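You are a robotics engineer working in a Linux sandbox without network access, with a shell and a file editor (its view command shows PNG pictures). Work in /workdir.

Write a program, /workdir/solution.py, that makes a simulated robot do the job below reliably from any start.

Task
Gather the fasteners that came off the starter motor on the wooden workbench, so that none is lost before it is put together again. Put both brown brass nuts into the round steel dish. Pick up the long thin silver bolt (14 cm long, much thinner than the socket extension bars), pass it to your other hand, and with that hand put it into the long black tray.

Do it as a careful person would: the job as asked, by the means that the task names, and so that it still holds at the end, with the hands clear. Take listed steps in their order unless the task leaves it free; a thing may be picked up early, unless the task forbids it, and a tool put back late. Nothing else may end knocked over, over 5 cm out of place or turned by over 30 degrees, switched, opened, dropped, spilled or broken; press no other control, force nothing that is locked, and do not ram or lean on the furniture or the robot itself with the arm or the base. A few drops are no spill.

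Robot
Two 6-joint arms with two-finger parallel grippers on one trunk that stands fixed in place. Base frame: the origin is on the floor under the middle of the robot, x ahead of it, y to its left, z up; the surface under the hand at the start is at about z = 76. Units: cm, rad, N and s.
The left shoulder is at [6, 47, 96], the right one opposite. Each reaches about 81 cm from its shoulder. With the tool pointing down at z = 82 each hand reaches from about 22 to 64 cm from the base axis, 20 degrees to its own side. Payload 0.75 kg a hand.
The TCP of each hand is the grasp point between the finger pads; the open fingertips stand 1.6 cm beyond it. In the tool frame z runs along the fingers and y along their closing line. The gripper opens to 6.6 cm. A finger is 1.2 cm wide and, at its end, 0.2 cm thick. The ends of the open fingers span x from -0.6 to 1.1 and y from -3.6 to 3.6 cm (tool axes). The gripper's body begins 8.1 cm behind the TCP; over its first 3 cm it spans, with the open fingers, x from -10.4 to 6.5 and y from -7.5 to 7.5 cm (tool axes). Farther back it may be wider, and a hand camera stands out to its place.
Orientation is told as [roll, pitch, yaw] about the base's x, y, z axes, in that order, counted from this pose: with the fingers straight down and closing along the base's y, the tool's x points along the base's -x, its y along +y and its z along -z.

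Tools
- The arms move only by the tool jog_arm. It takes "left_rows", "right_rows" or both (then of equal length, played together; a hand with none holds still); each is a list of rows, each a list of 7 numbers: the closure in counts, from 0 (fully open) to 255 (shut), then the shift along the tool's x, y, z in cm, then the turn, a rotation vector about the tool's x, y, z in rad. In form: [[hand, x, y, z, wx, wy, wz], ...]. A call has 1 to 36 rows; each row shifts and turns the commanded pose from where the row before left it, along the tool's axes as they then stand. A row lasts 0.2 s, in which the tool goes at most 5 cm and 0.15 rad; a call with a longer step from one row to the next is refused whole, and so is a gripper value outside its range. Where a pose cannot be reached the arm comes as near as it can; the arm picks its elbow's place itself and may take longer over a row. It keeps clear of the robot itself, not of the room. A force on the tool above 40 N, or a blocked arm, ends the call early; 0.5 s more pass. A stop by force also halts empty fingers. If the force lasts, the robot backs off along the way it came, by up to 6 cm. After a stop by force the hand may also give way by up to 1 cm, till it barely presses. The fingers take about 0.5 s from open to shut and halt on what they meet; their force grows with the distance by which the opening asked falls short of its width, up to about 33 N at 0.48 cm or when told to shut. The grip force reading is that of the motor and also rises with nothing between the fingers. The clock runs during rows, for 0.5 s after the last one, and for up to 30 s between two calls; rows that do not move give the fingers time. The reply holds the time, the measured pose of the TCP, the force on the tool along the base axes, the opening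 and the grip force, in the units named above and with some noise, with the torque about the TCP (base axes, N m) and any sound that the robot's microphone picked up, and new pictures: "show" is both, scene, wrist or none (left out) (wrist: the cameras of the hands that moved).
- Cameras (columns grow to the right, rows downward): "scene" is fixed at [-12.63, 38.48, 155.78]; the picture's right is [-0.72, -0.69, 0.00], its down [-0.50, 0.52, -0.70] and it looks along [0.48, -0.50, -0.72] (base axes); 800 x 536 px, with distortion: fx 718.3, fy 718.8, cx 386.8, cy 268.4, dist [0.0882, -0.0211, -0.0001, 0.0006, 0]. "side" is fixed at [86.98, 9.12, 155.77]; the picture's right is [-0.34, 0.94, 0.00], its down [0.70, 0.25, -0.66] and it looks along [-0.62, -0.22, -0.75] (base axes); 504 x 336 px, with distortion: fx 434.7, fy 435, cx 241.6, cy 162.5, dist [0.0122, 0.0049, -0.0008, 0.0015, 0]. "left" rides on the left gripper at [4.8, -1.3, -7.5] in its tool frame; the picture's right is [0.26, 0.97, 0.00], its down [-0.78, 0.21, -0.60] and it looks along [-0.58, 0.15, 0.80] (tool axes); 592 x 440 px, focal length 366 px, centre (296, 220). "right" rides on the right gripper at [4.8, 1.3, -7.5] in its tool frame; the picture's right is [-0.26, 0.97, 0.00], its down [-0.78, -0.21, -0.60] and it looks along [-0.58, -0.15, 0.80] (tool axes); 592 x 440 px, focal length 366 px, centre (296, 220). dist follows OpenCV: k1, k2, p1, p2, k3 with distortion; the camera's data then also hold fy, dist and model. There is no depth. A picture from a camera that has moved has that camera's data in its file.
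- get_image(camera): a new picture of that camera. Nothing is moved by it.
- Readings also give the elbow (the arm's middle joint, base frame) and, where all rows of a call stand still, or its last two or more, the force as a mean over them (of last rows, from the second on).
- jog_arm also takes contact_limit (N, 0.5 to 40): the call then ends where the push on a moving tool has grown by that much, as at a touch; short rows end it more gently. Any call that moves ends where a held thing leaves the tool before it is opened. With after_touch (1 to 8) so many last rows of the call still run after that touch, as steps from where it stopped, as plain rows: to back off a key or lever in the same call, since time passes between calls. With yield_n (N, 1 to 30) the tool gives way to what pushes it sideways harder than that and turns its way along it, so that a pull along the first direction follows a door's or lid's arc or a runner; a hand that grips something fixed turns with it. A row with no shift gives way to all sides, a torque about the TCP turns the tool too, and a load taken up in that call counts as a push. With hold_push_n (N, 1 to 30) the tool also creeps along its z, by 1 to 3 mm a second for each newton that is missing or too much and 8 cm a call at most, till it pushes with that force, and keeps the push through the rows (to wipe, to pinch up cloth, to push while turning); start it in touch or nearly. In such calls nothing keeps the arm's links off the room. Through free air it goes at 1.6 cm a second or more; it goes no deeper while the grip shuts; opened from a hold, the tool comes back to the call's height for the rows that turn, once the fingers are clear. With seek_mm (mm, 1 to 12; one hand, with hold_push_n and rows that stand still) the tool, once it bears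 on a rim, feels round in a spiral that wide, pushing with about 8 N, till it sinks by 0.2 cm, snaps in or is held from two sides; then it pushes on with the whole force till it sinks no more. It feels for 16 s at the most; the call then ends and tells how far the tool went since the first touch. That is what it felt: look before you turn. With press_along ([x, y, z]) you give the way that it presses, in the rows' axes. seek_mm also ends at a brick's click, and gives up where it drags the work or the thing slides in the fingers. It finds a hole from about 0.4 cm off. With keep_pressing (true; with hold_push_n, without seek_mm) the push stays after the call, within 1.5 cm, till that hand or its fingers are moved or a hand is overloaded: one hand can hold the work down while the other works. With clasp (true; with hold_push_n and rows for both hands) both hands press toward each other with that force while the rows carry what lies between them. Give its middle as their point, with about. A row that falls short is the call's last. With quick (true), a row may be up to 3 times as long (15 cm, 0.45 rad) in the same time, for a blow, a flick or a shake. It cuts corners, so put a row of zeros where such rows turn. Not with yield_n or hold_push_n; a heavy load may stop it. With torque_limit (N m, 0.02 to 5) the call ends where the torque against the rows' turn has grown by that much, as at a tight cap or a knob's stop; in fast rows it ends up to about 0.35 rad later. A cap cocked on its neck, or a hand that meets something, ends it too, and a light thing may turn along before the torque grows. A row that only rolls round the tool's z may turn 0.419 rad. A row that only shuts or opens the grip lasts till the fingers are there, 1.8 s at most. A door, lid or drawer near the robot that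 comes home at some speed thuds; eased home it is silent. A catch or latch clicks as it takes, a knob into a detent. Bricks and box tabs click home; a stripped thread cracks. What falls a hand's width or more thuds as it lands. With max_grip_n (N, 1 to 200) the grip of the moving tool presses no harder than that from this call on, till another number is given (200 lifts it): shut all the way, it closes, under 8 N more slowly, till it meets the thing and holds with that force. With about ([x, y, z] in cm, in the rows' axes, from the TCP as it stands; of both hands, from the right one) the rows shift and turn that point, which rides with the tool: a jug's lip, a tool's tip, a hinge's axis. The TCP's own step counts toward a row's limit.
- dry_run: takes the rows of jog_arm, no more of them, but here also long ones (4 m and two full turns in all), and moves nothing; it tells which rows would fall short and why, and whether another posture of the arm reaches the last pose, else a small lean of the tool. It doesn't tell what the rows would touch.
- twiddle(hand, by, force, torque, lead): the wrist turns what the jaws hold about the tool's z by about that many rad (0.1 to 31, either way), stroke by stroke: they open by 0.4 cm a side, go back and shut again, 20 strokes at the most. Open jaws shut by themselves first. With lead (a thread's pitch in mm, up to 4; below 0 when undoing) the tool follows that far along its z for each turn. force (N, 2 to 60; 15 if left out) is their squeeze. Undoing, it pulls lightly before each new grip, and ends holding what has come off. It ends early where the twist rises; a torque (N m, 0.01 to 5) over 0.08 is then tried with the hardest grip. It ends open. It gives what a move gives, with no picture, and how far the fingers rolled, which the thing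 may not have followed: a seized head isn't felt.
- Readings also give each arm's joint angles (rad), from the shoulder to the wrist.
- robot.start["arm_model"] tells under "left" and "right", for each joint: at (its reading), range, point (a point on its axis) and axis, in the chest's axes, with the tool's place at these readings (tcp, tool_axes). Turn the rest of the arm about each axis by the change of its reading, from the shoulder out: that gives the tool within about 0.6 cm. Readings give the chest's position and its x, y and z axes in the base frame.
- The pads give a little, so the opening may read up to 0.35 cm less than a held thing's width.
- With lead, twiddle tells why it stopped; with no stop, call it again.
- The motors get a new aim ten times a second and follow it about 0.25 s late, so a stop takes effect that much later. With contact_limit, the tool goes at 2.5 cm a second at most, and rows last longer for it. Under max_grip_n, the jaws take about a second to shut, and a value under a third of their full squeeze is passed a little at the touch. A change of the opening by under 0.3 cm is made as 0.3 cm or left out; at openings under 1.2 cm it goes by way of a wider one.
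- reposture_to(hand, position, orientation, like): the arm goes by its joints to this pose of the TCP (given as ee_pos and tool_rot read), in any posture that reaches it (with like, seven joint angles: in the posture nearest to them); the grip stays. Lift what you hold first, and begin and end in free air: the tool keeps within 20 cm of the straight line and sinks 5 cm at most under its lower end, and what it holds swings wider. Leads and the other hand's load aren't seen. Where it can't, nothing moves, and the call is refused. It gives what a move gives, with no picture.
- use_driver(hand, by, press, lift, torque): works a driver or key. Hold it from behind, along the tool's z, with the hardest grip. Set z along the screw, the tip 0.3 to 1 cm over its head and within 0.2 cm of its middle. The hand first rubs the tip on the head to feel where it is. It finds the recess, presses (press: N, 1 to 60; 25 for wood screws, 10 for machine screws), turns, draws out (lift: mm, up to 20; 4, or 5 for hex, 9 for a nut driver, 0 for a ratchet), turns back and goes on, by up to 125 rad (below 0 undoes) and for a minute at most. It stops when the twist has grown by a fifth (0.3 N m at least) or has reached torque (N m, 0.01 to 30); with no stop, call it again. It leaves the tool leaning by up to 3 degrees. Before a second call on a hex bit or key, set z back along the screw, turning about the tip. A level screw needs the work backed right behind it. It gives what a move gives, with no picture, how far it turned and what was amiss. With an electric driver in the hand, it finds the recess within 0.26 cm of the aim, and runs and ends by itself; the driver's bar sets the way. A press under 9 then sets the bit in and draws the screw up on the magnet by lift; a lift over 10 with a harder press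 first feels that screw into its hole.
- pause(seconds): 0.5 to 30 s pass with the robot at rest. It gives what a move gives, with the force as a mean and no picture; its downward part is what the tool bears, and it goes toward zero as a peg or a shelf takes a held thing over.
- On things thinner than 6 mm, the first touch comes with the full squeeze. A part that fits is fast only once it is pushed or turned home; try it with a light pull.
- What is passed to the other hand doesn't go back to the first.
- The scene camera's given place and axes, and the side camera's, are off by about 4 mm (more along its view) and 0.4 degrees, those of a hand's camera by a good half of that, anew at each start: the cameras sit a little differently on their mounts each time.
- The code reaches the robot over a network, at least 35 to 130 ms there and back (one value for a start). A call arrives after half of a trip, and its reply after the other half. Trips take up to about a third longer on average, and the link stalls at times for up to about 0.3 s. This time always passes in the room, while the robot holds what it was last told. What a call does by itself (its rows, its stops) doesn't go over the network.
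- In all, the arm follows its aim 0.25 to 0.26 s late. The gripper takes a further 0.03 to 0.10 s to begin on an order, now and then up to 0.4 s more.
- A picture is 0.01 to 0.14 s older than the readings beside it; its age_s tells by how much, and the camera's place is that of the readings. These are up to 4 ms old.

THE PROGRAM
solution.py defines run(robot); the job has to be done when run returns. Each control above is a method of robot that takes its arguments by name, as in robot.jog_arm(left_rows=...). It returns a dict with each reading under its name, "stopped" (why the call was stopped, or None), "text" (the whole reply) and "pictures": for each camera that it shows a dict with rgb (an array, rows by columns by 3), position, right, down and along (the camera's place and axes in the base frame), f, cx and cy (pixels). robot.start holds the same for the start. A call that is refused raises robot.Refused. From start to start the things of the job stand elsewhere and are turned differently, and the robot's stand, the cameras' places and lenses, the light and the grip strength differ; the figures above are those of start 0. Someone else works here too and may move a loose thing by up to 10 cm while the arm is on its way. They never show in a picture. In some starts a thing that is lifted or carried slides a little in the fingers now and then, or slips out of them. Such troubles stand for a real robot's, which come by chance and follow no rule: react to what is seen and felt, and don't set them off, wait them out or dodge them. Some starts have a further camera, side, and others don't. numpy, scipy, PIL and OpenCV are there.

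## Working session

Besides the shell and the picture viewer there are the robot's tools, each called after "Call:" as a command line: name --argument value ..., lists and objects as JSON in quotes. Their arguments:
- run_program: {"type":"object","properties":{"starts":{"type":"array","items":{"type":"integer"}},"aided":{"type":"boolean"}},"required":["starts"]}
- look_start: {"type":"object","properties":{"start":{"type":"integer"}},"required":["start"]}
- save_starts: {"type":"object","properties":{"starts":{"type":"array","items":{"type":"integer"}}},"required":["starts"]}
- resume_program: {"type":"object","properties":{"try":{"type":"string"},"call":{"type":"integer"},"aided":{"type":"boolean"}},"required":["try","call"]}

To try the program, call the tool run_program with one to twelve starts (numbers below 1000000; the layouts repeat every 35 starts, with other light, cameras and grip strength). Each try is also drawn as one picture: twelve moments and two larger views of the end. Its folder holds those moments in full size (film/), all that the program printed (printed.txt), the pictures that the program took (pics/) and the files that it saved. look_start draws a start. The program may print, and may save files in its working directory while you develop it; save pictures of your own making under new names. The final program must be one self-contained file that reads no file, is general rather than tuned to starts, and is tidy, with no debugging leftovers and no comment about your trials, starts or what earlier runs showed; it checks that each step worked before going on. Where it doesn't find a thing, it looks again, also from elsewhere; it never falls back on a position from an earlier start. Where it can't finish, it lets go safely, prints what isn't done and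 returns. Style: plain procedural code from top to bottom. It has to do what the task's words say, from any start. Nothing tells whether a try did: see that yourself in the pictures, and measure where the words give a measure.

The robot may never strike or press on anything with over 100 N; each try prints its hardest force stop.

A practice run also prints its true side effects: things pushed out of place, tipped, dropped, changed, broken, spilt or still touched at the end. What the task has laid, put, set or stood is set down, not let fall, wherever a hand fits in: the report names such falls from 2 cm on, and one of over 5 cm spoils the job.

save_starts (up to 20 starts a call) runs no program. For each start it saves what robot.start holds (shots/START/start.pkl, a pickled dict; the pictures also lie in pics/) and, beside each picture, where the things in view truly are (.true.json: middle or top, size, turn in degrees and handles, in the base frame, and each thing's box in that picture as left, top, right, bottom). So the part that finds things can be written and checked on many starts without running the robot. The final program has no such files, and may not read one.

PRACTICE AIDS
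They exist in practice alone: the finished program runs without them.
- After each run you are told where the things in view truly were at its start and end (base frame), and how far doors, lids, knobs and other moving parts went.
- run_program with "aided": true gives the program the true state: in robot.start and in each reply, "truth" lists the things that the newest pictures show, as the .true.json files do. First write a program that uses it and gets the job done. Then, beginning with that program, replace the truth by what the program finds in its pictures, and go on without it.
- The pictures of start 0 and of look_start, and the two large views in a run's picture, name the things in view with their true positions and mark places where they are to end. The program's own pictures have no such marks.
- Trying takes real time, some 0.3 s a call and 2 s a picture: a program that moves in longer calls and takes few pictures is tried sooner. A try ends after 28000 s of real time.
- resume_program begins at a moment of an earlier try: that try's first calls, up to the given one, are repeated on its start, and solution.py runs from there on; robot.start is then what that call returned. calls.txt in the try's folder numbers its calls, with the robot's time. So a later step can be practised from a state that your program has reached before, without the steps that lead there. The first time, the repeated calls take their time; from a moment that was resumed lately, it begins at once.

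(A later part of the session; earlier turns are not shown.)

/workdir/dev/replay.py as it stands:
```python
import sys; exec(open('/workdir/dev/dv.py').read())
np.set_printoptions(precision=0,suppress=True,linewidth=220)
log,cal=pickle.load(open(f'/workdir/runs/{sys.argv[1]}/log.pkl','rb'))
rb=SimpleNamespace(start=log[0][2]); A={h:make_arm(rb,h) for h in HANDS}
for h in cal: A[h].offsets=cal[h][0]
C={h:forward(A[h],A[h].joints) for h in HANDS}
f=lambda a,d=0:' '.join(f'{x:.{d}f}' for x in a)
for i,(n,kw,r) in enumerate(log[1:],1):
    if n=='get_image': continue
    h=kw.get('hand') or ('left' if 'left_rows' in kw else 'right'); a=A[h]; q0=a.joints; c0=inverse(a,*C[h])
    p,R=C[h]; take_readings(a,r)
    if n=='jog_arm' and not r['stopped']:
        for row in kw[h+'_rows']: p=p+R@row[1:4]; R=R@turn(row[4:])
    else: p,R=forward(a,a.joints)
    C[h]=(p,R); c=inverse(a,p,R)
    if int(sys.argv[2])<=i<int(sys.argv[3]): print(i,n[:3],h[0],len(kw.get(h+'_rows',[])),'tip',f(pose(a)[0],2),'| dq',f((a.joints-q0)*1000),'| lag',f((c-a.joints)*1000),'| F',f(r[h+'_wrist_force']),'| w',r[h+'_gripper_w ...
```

```bash
cd /workdir && python dev/replay.py 010_start15 24 34; python dev/replay.py 010_start15 42 64;  python dev/replay.py 010_start15 93 103; python dev/replay.py 010_start7 146 165
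```

```text
24 jog r 4 tip 31.29 -10.41 83.53 | dq -0 5 -1 2 3 -0 | lag -2 2 7 12 -4 -12 | F -4 -5 2 | w 2.99 
25 jog r 3 tip 31.31 -10.30 81.78 | dq -1 30 15 8 -50 -156 | lag 2 6 7 10 -2 -8 | F 3 4 5 | w 2.99 
26 jog r 3 tip 31.22 -10.42 77.04 | dq 1 89 29 -2 -114 4 | lag 5 8 6 11 -6 -9 | F 4 3 6 | w 2.99 
27 jog r 1 tip 31.14 -10.35 76.98 | dq 3 1 1 -1 -4 -1 | lag 5 -26 4 12 -5 -8 | F 7 11 -5 | w 2.99 
28 jog r 1 tip 31.15 -10.28 76.51 | dq -0 11 -1 2 -10 -4 | lag 5 7 5 11 -7 -4 | F -1 -1 5 | w 2.99 
29 jog r 1 tip 31.19 -10.25 76.09 | dq -0 9 -0 -0 -10 0 | lag 5 7 7 11 -9 1 | F -2 -4 9 | w 3.02 
30 jog r 1 tip 31.19 -10.23 76.08 | dq 1 -0 1 -3 -2 8 | lag 4 16 9 13 -19 -3 | F 0 0 15 | w 3.02 
31 jog r 1 tip 31.20 -10.23 76.07 | dq 1 1 -1 -3 1 4 | lag 2 21 12 19 -30 -10 | F -5 -7 23 | w 3.04 
32 jog r 1 tip 31.28 -10.42 76.09 | dq -2 -1 1 -5 4 1 | lag 2 1 -1 5 -4 -1 | F -9 -14 3 | w 2.99 
33 jog r 1 tip 31.35 -10.47 76.10 | dq 0 -1 1 -7 -1 5 | lag 1 1 -2 12 -3 -6 | F -8 -12 4 | w 2.99 
42 jog r 1 tip 47.13 -18.54 78.51 | dq 1 0 -1 3 -1 1 | lag 0 -38 16 4 -7 -0 | F 17 12 -4 | w 1.22 
43 jog r 1 tip 46.85 -18.75 78.35 | dq 0 -4 14 -2 -4 3 | lag 0 -41 11 7 -1 -2 | F 16 10 -7 | w 1.22 
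44 jog r 1 tip 46.78 -18.73 77.82 | dq -1 12 -3 5 -3 -2 | lag 1 6 -5 5 -5 -2 | F -16 -12 2 | w 1.22 
45 jog r 1 tip 46.78 -18.73 77.53 | dq 1 7 -2 -2 -2 3 | lag 1 9 11 4 -17 -5 | F -4 -3 9 | w 1.22 
46 jog r 1 tip 47.01 -18.57 77.54 | dq 2 1 -2 -5 -10 2 | lag -1 13 19 8 -26 -10 | F 1 -1 15 | w 1.22 
47 jog r 1 tip 47.07 -18.53 77.53 | dq -0 -3 6 1 -10 -1 | lag -3 18 21 11 -24 -15 | F 9 6 19 | w 1.22 
48 jog r 1 tip 46.99 -18.61 77.56 | dq 1 0 -2 -4 8 2 | lag -1 -0 2 4 -8 -2 | F -12 -9 4 | w 1.22 
49 jog r 4 tip 47.04 -18.70 77.56 | dq -0 -1 2 -4 -2 -0 | lag -1 1 -0 8 -6 -2 | F -11 -8 2 | w 2.52 
50 jog r 6 tip 46.77 -18.83 87.64 | dq 1 -141 -107 2 267 -6 | lag -3 -38 -10 9 1 -0 | F -2 -0 -9 | w 2.52 
51 jog r 4 tip 46.87 -18.77 87.94 | dq -0 -1 -9 0 8 2 | lag -2 -37 -1 9 -6 -2 | F -1 -0 -8 | w 6.6 
52 jog r 1 tip 46.87 -18.76 87.98 | dq 0 -0 -1 0 1 0 | lag -2 -37 -0 9 -7 -3 | F 2 2 -7 | w 6.6 
53 jog r 1 tip 46.93 -18.70 88.86 | dq 0 -10 -14 0 18 -0 | lag -2 -37 -10 8 2 -2 | F -2 -2 -10 | w 6.6 
54 jog r 6 tip 42.60 -1.59 88.35 | dq 300 338 -601 -33 190 42 | lag 1 10 -26 9 5 -2 | F -21 -28 -4 | w 6.6 
55 jog r 2 tip 42.88 -0.93 83.65 | dq -0 69 23 9 -88 -4 | lag 1 -12 40 9 -27 3 | F 4 6 6 | w 6.6 
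56 jog r 1 tip 42.91 -0.91 83.55 | dq -0 3 -3 0 -0 -0 | lag 2 -15 42 9 -26 3 | F 4 6 6 | w 6.6 
57 jog r 4 tip 42.84 -0.94 83.30 | dq -0 -1 10 2 -8 1 | lag 2 -14 32 6 -18 2 | F 5 7 5 | w 2.99 
58 jog r 1 tip 42.97 -0.71 82.07 | dq 3 3 36 -6 -55 -7 | lag 3 -15 38 10 -28 -6 | F 7 8 5 | w 2.99 
59 jog r 3 tip 43.47 0.02 76.56 | dq -1 104 -18 3 -99 -12 | lag 2 -8 9 10 -16 -2 | F -20 -25 4 | w 2.99 
60 jog r 1 tip 43.35 -0.16 76.76 | dq 0 1 -9 -0 21 -1 | lag 1 -50 33 11 -25 3 | F -11 -14 -4 | w 2.99 
61 jog r 1 tip 43.19 -0.33 76.55 | dq -1 -9 24 4 -13 2 | lag 0 0 0 -0 0 0 | F 7 10 1 | w 2.99 STOP
62 rep r 0 tip 43.12 -0.40 76.16 | dq -0 4 6 1 -7 -0 | lag 0 0 0 -0 0 0 | F 2 1 6 | w 2.99 
63 jog r 2 tip 43.13 -0.42 76.15 | dq 1 0 -1 -2 1 1 | lag -1 -0 1 2 -1 -1 | F 0 1 5 | w 2.99 
93 jog r 1 tip 42.58 -0.96 80.93 | dq -0 28 -4 9 -36 -31 | lag 1 -3 -9 3 -15 0 | F -20 -26 3 | w 2.99 
94 jog r 3 tip 43.08 -0.36 76.35 | dq -1 89 -20 1 -82 -1 | lag -0 -4 -4 -0 -18 5 | F -14 -19 4 | w 2.99 
95 jog r 1 tip 43.10 -0.37 76.17 | dq 1 -1 9 -4 -11 6 | lag -2 -44 12 1 -12 4 | F 8 10 -5 | w 2.99 
96 jog r 1 tip 43.16 -0.47 76.52 | dq -2 -12 12 -1 -3 5 | lag -3 -50 -0 2 -4 -1 | F 20 26 -7 | w 2.99 
97 jog r 1 tip 43.10 -0.53 76.69 | dq -0 -1 -4 1 10 -1 | lag -3 -55 -9 3 -5 -6 | F -2 -4 -9 | w 2.99 
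98 jog r 1 tip 43.35 -0.25 77.57 | dq -1 -9 -11 1 5 -11 | lag -3 -51 -6 2 -11 0 | F -4 -5 -8 | w 2.99 
99 jog r 1 tip 43.26 -0.34 76.83 | dq 0 7 11 -0 -15 8 | lag -3 12 -18 1 0 -1 | F -2 -3 3 | w 2.99 
100 jog r 1 tip 43.18 -0.50 76.14 | dq -1 12 -0 0 -2 -0 | lag -2 11 -23 0 -2 -2 | F -16 -21 7 | w 2.99 
101 jog r 1 tip 43.23 -0.38 76.15 | dq 1 7 -15 -1 7 8 | lag 0 0 0 0 -0 -0 | F 14 18 2 | w 3.02 STOP
102 rep r 0 tip 43.24 -0.39 76.14 | dq -0 0 0 0 -0 -0 | lag 0 0 0 -0 0 0 | F -2 -3 8 | w 2.99 
146 jog r 4 tip 40.12 -38.18 79.40 | dq 0 144 64 -8 -202 -3 | lag 1 10 10 -14 -7 9 | F 4 1 6 | w 0.17 
147 jog r 1 tip 40.06 -38.16 77.69 | dq 1 39 15 -0 -60 1 | lag -0 16 5 -17 -7 14 | F 4 0 6 | w 0.17 
148 jog r 1 tip 40.13 -38.19 77.30 | dq 1 12 -2 -5 -9 11 | lag -2 15 -9 -15 -4 8 | F -9 -3 5 | w 0.17 
149 jog r 1 tip 40.20 -38.22 77.00 | dq 1 11 -6 -5 -2 2 | lag -4 13 -5 -8 -11 -1 | F -12 -4 5 | w 0.17 
150 jog r 1 tip 40.30 -38.09 76.80 | dq 0 5 1 7 -12 -15 | lag -6 13 10 -7 -15 5 | F 1 1 6 | w 0.17 
151 jog r 1 tip 40.19 -38.14 76.53 | dq -1 3 9 0 -16 4 | lag -8 17 6 -7 -8 8 | F 4 2 6 | w 0.17 
152 jog r 1 tip 40.27 -38.17 76.49 | dq -0 1 1 -3 -5 4 | lag -0 0 0 -0 -0 -0 | F -1 -1 -1 | w 0.17 STOP
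153 rep r 0 tip 40.26 -38.19 76.49 | dq -0 -0 1 -0 -0 -0 | lag 0 0 0 0 -0 0 | F -0 -1 4 | w 0.21 
154 jog r 2 tip 40.23 -38.19 76.49 | dq 0 0 -1 -1 2 3 | lag -0 -0 1 1 -2 -3 | F -1 1 6 | w 0.17 
155 jog r 5 tip 39.95 -38.26 83.48 | dq 0 -164 -51 1 237 -0 | lag -1 -44 -9 0 8 -2 | F -2 0 -10 | w 0.14 
156 jog r 1 tip 39.94 -38.24 84.58 | dq 1 -23 -12 0 35 1 | lag -1 -43 -8 0 6 -2 | F -1 -0 -10 | w 0.14 
157 jog r 9 tip 28.97 -24.37 83.93 | dq 509 -61 118 1 -50 1024 | lag 6 -7 -5 2 -4 6 | F -10 -10 1 | w 0.14 
158 jog r 3 tip 28.67 -24.21 78.75 | dq 9 124 51 0 -182 14 | lag 3 5 3 4 -10 -3 | F 2 2 6 | w 0.14 
159 jog r 1 tip 28.65 -24.01 76.95 | dq 2 52 4 8 -58 -12 | lag -2 3 7 -2 -15 2 | F 2 2 6 | w 0.14 
160 jog r 1 tip 28.79 -24.06 76.83 | dq -2 2 3 -4 -10 4 | lag -5 -27 4 -3 -9 2 | F 3 4 -4 | w 0.14 
161 jog r 1 tip 28.86 -24.12 76.88 | dq -1 -2 0 -6 1 8 | lag -7 -35 -8 1 -5 -6 | F -2 -2 -11 | w 0.14 
162 jog r 1 tip 29.11 -24.05 77.26 | dq -5 -11 -2 4 3 -13 | lag -3 -32 -9 0 -3 -1 | F -2 -1 -11 | w 0.14 
163 jog r 1 tip 28.96 -24.23 76.61 | dq 0 21 -2 -3 -4 4 | lag 0 -1 -7 2 -5 -0 | F -7 -8 4 | w 0.14 
164 jog r 1 tip 28.95 -24.16 76.06 | dq -0 17 -0 5 -17 -4 | lag 0 0 0 0 0 0 | F -4 -4 -2 | w 0.14 STOP
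```

```bash
cd /workdir && grep -v "^.. cal\|confirm\|place 0" runs/010_start24/out.txt | cut -c1-175; grep -v "cal \|confirm" runs/010_start47/out.txt | cut -c1-150; grep "held\|pass\|bolt \[4\|grip\|tray {" runs/010_start7/out.txt | cut -c1-150
```

```text
20 survey dish [49.27 -3.10 76.00] tray [33.93 -11.93 76.00] 1.53 nuts [[41.84 19.88 76.30] [50.11 12.52 76.30]] in [] bolt [[37.35 9.21 76.30] [51.35 8.80 76.30]] False
20 put_nut left [41.84 19.88 76.30] 0.00 1.12
24 nut {place=[41.98 19.66 76.30] yaw=0.47 seen=1.00 contrast=0.79} plan 0.06 [-32.89 0.00]
33 touch 76.27 off [-0.04 0.09 -0.27]
34 grip 1.21
37 place 1.12 [46.60 -1.87 77.40] [-45.00 15.00]
58 set {place=[46.42 -1.65 77.70] yaw=0.40 seen=1.00 contrast=0.39}
58 put_nut left [50.11 12.52 76.30] 0.00 2.79
62 nut {place=[50.29 12.29 76.30] yaw=0.67 seen=1.00 contrast=0.80} plan 0.00 [-21.38 0.00]
74 touch 76.45 off [0.07 -0.06 -0.28]
75 grip 1.21
78 place 2.79 [50.23 -1.98 77.40] [-30.00 25.00]
93 set {place=[50.21 -1.97 77.70] yaw=0.52 seen=1.00 contrast=0.36}
97 bolt [37.55 8.69 76.30 51.55 8.43 76.30] [False True] 6.20 plan 0.12 [48.55 8.49 76.00] [-1.04 0.00] 0.00
115 grip 0.00 76.53 [0.15 -0.32 0.78]
115 TROUBLE the bolt isn't in the left hand
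142 survey dish [49.27 -3.10 76.00] tray [34.00 -11.93 76.00] 1.53 nuts [] in [[50.12 -1.54 77.70] [46.35 -1.16 77.70]] bolt [[37.60 6.22 76.30] [51.47 8.19 76.30]] False
146 bolt [37.68 6.01 76.30 51.54 7.95 76.30] [False True] 6.05 plan 0.33 [40.65 6.43 76.00] [7.96 0.00] 0.00
155 grip 0.31 76.41 [0.10 -0.10 0.46]
160 held [34.65 11.63 85.15 43.65 11.38 85.15] [False True]
164 held [35.65 11.78 85.15 43.75 11.44 85.15] [False True]
164 pass [33.14 10.30 85.15] [37.87 11.32 85.48] [1.00 -0.01 -0.03]
167 pass at [0.08 -0.03 -1.05]
168 grip 0.34
20 survey dish [36.53 -19.03 76.00] tray [40.00 -41.80 76.00] 0.04 nuts [[50.10 12.55 76.30] [39.02 20.69 76.30]] in [] bolt [[32.30 3.96 76.30] [46.3
20 put_nut left [39.02 20.69 76.30] 0.01 28.42
24 nut {place=[39.15 20.55 76.30] yaw=0.72 seen=1.00 contrast=0.93} plan 0.00 [-18.51 0.00]
34 touch 76.28 off [-0.08 -0.07 -0.30]
35 grip 1.20
36 place 0.00 [29.00 8.00 76.00] [-30.00 0.00]
48 set {place=[29.17 7.87 76.30] yaw=0.53 seen=1.00 contrast=0.86}
48 put_nut right [29.17 7.87 76.30] 0.11 0.01
53 nut {place=[29.19 7.94 76.30] yaw=-0.53 seen=1.00 contrast=0.81} plan 0.45 [29.92 10.00]
62 touch 76.32 off [0.21 -0.05 -0.26]
63 grip 1.20
66 place 0.01 [39.20 -20.53 77.40] [15.00 0.00]
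79 set {place=[38.75 -20.48 77.70] yaw=0.22 seen=1.00 contrast=0.48}
79 put_nut left [50.10 12.55 76.30] 0.12 30.63
83 nut {place=[50.25 12.41 76.30] yaw=0.32 seen=1.00 contrast=0.85} plan 0.53 [-41.49 5.00]
93 touch 76.35 off [0.08 0.00 -0.26]
94 grip 1.20
95 place 0.00 [29.00 8.00 76.00] [-30.00 0.00]
109 set {place=[29.02 7.95 76.30] yaw=0.52 seen=1.00 contrast=0.83}
109 put_nut right [29.02 7.95 76.30] 0.12 0.01
114 nut {place=[29.03 7.97 76.30] yaw=0.52 seen=1.00 contrast=0.80} plan 0.12 [30.03 5.00]
125 touch 76.33 off [0.19 -0.11 -0.27]
126 grip 1.20
129 place 0.01 [35.10 -21.63 77.40] [15.00 0.00]
143 set {place=[34.82 -21.61 77.70] yaw=0.27 seen=1.00 contrast=0.37}
147 bolt [46.30 3.65 76.30 32.30 3.96 76.30] [True False] 5.80 plan 0.17 [43.30 3.72 76.00] [-1.26 0.00] 0.00
161 grip 0.29 76.53 [0.21 -0.21 0.70]
166 held [32.93 0.80 85.02 40.74 0.63 85.02] [False False]
170 held [33.43 0.88 85.02 40.54 0.66 85.02] [False False]
170 pass [41.26 0.02 85.02] [36.24 0.63 85.17] [1.00 -0.01 -0.02]
173 pass at [0.01 0.04 -1.04]
174 grip 0.31
34 grip 1.19
87 grip 1.23
108 bolt [47.75 4.12 76.30 33.75 4.24 76.30] [True False] 5.80 plan 0.17 [44.75 4.14 76.00] [-0.49 0.00] 0.00
122 grip 0.28 76.31 [0.09 -0.27 0.30]
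127 held [40.88 7.04 85.31 31.88 7.34 85.31] [False False]
131 held [33.48 7.44 85.31 40.79 7.13 85.31] [False False]
131 pass [41.07 7.38 85.31] [36.18 7.03 85.62] [1.00 -0.02 -0.02]
136 pass at [0.03 -0.12 -1.14]
137 grip 0.17
144 confirm tray {place=[40.90 -37.80 76.00] yaw=0.54 seen=0.25 contrast=0.89} [40.13 -37.93 76.00]
153 TROUBLE stopped in row 1 (right hand): the force on the tool passed its limit at 40 N (the readings are from after the stop); the commanded pose i
```

```bash
cd /workdir && cat dev/build.sh && wc -l dev/p*.py dev/wrap.py && cat dev/p1_motion.py
```

```text
#!/bin/bash
# build.sh dev : with notes + logging;  build.sh : final (note lines stripped)
cd /workdir/dev
if [ "$1" = dev ]; then cat p1_motion.py p2_vision.py p2b_find.py p3_job.py wrap.py > ../solution.py
else cat p1_motion.py p2_vision.py p2b_find.py p3_job.py | grep -v '^ *note(' > ../solution.py; fi
python -m py_compile ../solution.py && wc -l ../solution.py; rm -rf ../__pycache__
  271 dev/p1_motion.py
  153 dev/p2_vision.py
  195 dev/p2b_find.py
  465 dev/p3_job.py
   31 dev/wrap.py
 1115 total
"""Put both brass nuts into the steel dish, then pass the long bolt from the left hand to the
right and lay it into the black tray. Units: cm and rad, in the robot's base frame."""
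from itertools import combinations, product
from types import SimpleNamespace

import cv2
import numpy as np
from scipy import ndimage
from scipy.optimize import least_squares
from scipy.spatial.transform import Rotation

HANDS = ("left", "right")
SIDE = {"left": 1, "right": -1}
UP = np.array([0.0, 0.0, 1.0])
DOWN = np.diag([-1.0, 1.0, -1.0])    # tool axes with the fingers straight down

# The things of the job.
BENCH = 76.0
AREA = (21.0, 66.0, -66.0, 46.0)     # x and y bounds of the part of the bench that is searched
NUT_Z, NUT_WIDTH = BENCH + 0.3, 1.3
BOLT_Z, BOLT_WIDTH, BOLT_LENGTH = BENCH + 0.3, 0.5, 14.0
CLUTTER_TOP = BENCH + 10.5           # anything else on the bench is taken to be as tall as the motor
# A vessel's rim is a box of this half size with rounded corners, and its base is smaller by inset.
# skirt is how much of its outer wall shows: the dish's mirrors the bench. light maps brightness,
# against the bench's, to how well it suits the vessel.
DISH = dict(name="dish", half=np.array([7.4, 7.4]), corner=7.4, inset=1.9, skirt=0.0, rim=BENCH + 4.2,
            floor=BENCH + 1.4, yaws=np.zeros(1), light=([-1.4, -0.6], [0, 1]))
TRAY = dict(name="tray", half=np.array([12.5, 6.5]), corner=1.3, inset=1.0, skirt=5.6, rim=BENCH + 5.6,
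            floor=BENCH + 0.4, yaws=np.arange(24) * np.pi / 24, light=([-0.3, 0.2], [1, 0]))

# The robot.
OPEN = 6.6
TIP = np.array([0.55, 0.0, 1.6])     # middle between the finger ends, in tool axes
REACH = 59.3                         # from shoulder to wrist, short of the stretched arm
NEAREST_X = 25.0                     # the finger ends keep this far ahead of the trunk
JOINT_LOW = np.array([-3.0, -1.5, 0.3, -2.9, 0.3, -2.9])
JOINT_HIGH = np.array([3.0, 1.36, 2.7, 2.9, 2.1, 2.9])
OFFSET_SPREAD = np.radians([2, 1, 1, 4, 2, 2])    # how far a joint's reading may be off


class Trouble(Exception):
    """A step didn't work; the job looks round and tries it again."""


# ---------------------------------------------------------------- geometry

def turn(vector):
    return Rotation.from_rotvec(vector).as_matrix()


def turn_between(a, b):
    """Rotation vector, in the axes a, that takes the axes a to the axes b."""
    return Rotation.from_matrix(a.T @ b).as_rotvec()


def about_z(angle):
    c, s = np.cos(angle), np.sin(angle)
    return np.array([[c, -s, 0], [s, c, 0], [0, 0, 1]])


def about_y(angle):
    c, s = np.cos(angle), np.sin(angle)
    return np.array([[c, 0, s], [0, 1, 0], [-s, 0, c]])


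def tool_axes(yaw, pitch=0.0, roll=0.0):
    """Fingers down, then leaned forward by pitch and to the left by roll, then turned by yaw."""
    return about_z(yaw) @ turn([roll, 0, 0]) @ about_y(-pitch) @ DOWN


def unit(vector):
    return vector / np.linalg.norm(vector)


def heading(vector):
    return np.arctan2(vector[1], vector[0])


def level(angle):
    return np.array([np.cos(angle), np.sin(angle), 0.0])


def at_height(point, z):
    return np.array([point[0], point[1], z])


def gap(a, b):
    return np.hypot(a[0] - b[0], a[1] - b[1])


def wrap(angle, period):
    return (angle + period / 2) % period - period / 2


def forward(arm, q):
    """TCP and tool axes for the joint angles q."""
    upper = about_z(q[0]) @ about_y(q[1])
    fore = upper @ about_y(q[2])
    axes = fore @ about_z(q[3]) @ about_y(q[4]) @ about_z(q[5])
    return arm.shoulder + np.c_[upper[:, 2], fore[:, 2], axes[:, 2]] @ arm.links, axes


def inverse(arm, tcp, axes):
    """Joint angles, elbow up, for a TCP and tool axes."""
    upper, fore, hand = arm.links
    wrist = tcp - hand * axes[:, 2] - arm.shoulder
    bend = np.arccos(np.clip((wrist @ wrist - upper**2 - fore**2) / (2 * upper * fore), -1, 1))
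    lean = (np.arctan2(np.hypot(*wrist[:2]), wrist[2])
            - np.arctan2(fore * np.sin(bend), upper + fore * np.cos(bend)))
    rest = (about_z(heading(wrist)) @ about_y(lean + bend)).T @ axes
    return np.array([heading(wrist), lean, bend, np.arctan2(rest[1, 2], rest[0, 2]),
                     np.arccos(np.clip(rest[2, 2], -1, 1)), np.arctan2(rest[2, 1], -rest[2, 0])])


def stretch(arm, tip, axes):
    """Distance from the shoulder to the wrist with the finger ends at tip."""
    return np.linalg.norm(tip - axes @ TIP - arm.links[2] * axes[:, 2] - arm.shoulder)


def reaches(arm, tip, axes, spare=0.0):
    if stretch(arm, tip, axes) > REACH - spare:
        return False
    q = inverse(arm, tip - axes @ TIP, axes)
    return bool(np.all(q > JOINT_LOW + spare / 20) and np.all(q < JOINT_HIGH - spare / 20))


# ---------------------------------------------------------------- moving the arms

def make_arm(robot, hand):
    """All that is kept about one arm. offsets turn read joint angles into true ones."""
    start = robot.start
    model = start["arm_model"][hand]
    chain = np.array([model["point"][1], model["point"][3], model["point"][5], model["tcp"]])
    arm = SimpleNamespace(robot=robot, hand=hand, shoulder=start["chest position"] + chain[0],
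                          links=np.linalg.norm(np.diff(chain, axis=0), axis=1),
                          offsets=np.zeros(6), closure=0, bench_colour=None)
    take_readings(arm, start)
    arm.command = arm.joints
    tcp, axes = forward(arm, arm.joints)
    picture = start["pictures"][hand]
    arm.camera_place = (picture["position"] - tcp) @ axes
    arm.camera_axes = np.array([picture["right"], picture["down"], picture["along"]]) @ axes
    return arm


def take_readings(arm, reply):
    axes = Rotation.from_euler("xyz", reply[arm.hand + "_tool_rot"]).as_matrix() @ DOWN
    arm.joints = inverse(arm, np.array(reply[arm.hand + "_ee_pos"]), axes)
    arm.opening = reply[arm.hand + "_gripper_width"]
    arm.reply = reply


def pose(arm):
    """Where the finger ends truly are, and the tool's true axes."""
    tcp, axes = forward(arm, arm.joints + arm.offsets)
    return tcp + axes @ TIP, axes


def play(arm, rows, show=False):
    """Run rows. A call that ends early leaves the command unknown, so it is set anew."""
    rows = [[int(arm.closure)] + [float(v) for v in row] for row in rows]
    while rows:
        part, rows = rows[:36], rows[36:]
        extra = {"show": "wrist"} if show and not rows else {}
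        reply = arm.robot.jog_arm(**{arm.hand + "_rows": part}, **extra)
        take_readings(arm, reply)
        if reply["stopped"]:
            arm.command = arm.joints
            try:
                take_readings(arm, arm.robot.reposture_to(
                    hand=arm.hand, position=reply[arm.hand + "_ee_pos"],
                    orientation=reply[arm.hand + "_tool_rot"]))
            except arm.robot.Refused:
                pass
            raise Trouble(reply["stopped"])


def follow(arm, path):
    """Lead the command through a path of joint angles."""
    poses = [forward(arm, q) for q in [arm.command, *path]]
    rows = []
    for (tcp, axes), (next_tcp, next_axes) in zip(poses, poses[1:]):
        shift, spin = (next_tcp - tcp) @ axes, turn_between(axes, next_axes)
        count = int(max(np.linalg.norm(shift) / 4.8, np.linalg.norm(spin) / 0.14)) + 1
        rows += [np.r_[shift @ turn(spin * i / count), spin] / count for i in range(count)]
    arm.command = path[-1]
    play(arm, rows)


def joint_path(arm, goal, step):
    """From where the arm is to the joint angles goal: the TCP in a straight line, starting and
    ending gently, and the tool turning the way the joints allow."""
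    first, last = forward(arm, arm.joints)[0], forward(arm, goal)[0]
    count = int(max(np.linalg.norm(last - first) / step, np.abs(goal - arm.joints).max() / 0.13)) + 1
    shares = np.r_[0.5, np.ones(count - 1), 0.5] if count > 1 else np.ones(1)
    return [inverse(arm, first + share * (last - first),
                    forward(arm, arm.joints + share * (goal - arm.joints))[1])
            for share in np.cumsum(shares) / shares.sum()]


def with_friction(arm, path):
    """The commands for a path. Shoulder and elbow stay put until their command leads them by
    enough to beat their friction, which is greatest when the shoulder lifts an outstretched arm."""
    lead, commands = arm.command - arm.joints, []
    if len(path) > 4:
        lead = np.zeros(6)
    for before, q in zip([arm.joints, *path], path):
        radius = arm.links[:2] @ np.sin([q[1], q[1] + q[2]])
        for joint, low, high in ((1, -0.0005 * radius, 0.011), (2, -0.006, 0.006)):
            if q[joint] > before[joint] + 0.002:
                lead[joint] = max(lead[joint], high)
            elif q[joint] < before[joint] - 0.002:
                lead[joint] = min(lead[joint], low)
        commands.append(q + lead)
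    return commands


def move(arm, tip, axes, within=None):
    """Bring the finger ends to tip; with within, correct until they are that near."""
    if not reaches(arm, tip, axes, spare=-0.6):
        raise Trouble(f"the {arm.hand} hand can't reach {np.round(tip, 1)}")
    goal = inverse(arm, tip - axes @ TIP, axes) - arm.offsets
    step = 4.5 if arm.closure == 0 else 2.5
    for _ in range(6 if within else 1):
        follow(arm, with_friction(arm, joint_path(arm, goal, step)))
        if within and np.linalg.norm((pose(arm)[0] - tip) * [1, 1, 0.5]) < within:
            break


def drawn_in(arm, tip, axes):
    """tip, moved toward the shoulder if the arm is too short for it."""
    inward = level(heading(arm.shoulder - tip))
    return next((tip + d * inward for d in np.arange(0, 12, 0.5) if reaches(arm, tip + d * inward, axes)), tip)


def rise(arm, height):
    here, axes = pose(arm)
    if here[2] < height - 1:
        move(arm, drawn_in(arm, at_height(here, height), axes), axes)


def travel(arm, tip, axes, height, within=None):
    """Go to tip by a way that crosses the bench at height or above."""
    rise(arm, height)
    if tip[2] < height - 1:
        move(arm, drawn_in(arm, at_height(tip, height), axes), axes)
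    move(arm, tip, axes, within)


def set_opening(arm, opening):
    arm.closure = round(255 * (1 - opening / OPEN))
    play(arm, np.zeros((4, 6)))


def touch_down(arm, place, axes):
    """Lower the hand in small steps over place until it bears on something, then take the load off.
    Friction shows in the force reading, so the hand also has to have stopped sinking. Returns the
    height at which the lowest corner of the fingers is read to be."""
    drop = 0.5 * abs(axes[2, 0]) + (arm.opening / 2 + 0.2) * abs(axes[2, 1])
    move(arm, place + (drop + 1.2) * UP, axes, within=0.2)
    heights = [pose(arm)[0][2]]
    while True:
        move(arm, at_height(place, heights[-1] - 0.3), axes)
        heights.append(pose(arm)[0][2])
        push = arm.reply[arm.hand + "_wrist_force"][2]
        if push > 24 or (push > 11 and len(heights) > 2 and heights[-3] - heights[-1] < 0.2):
            break
        if heights[-1] < place[2] - 1.8 or len(heights) > 25:
            raise Trouble("the hand found nothing to bear on")
    follow(arm, [arm.joints])
    return pose(arm)[0][2] - drop
```

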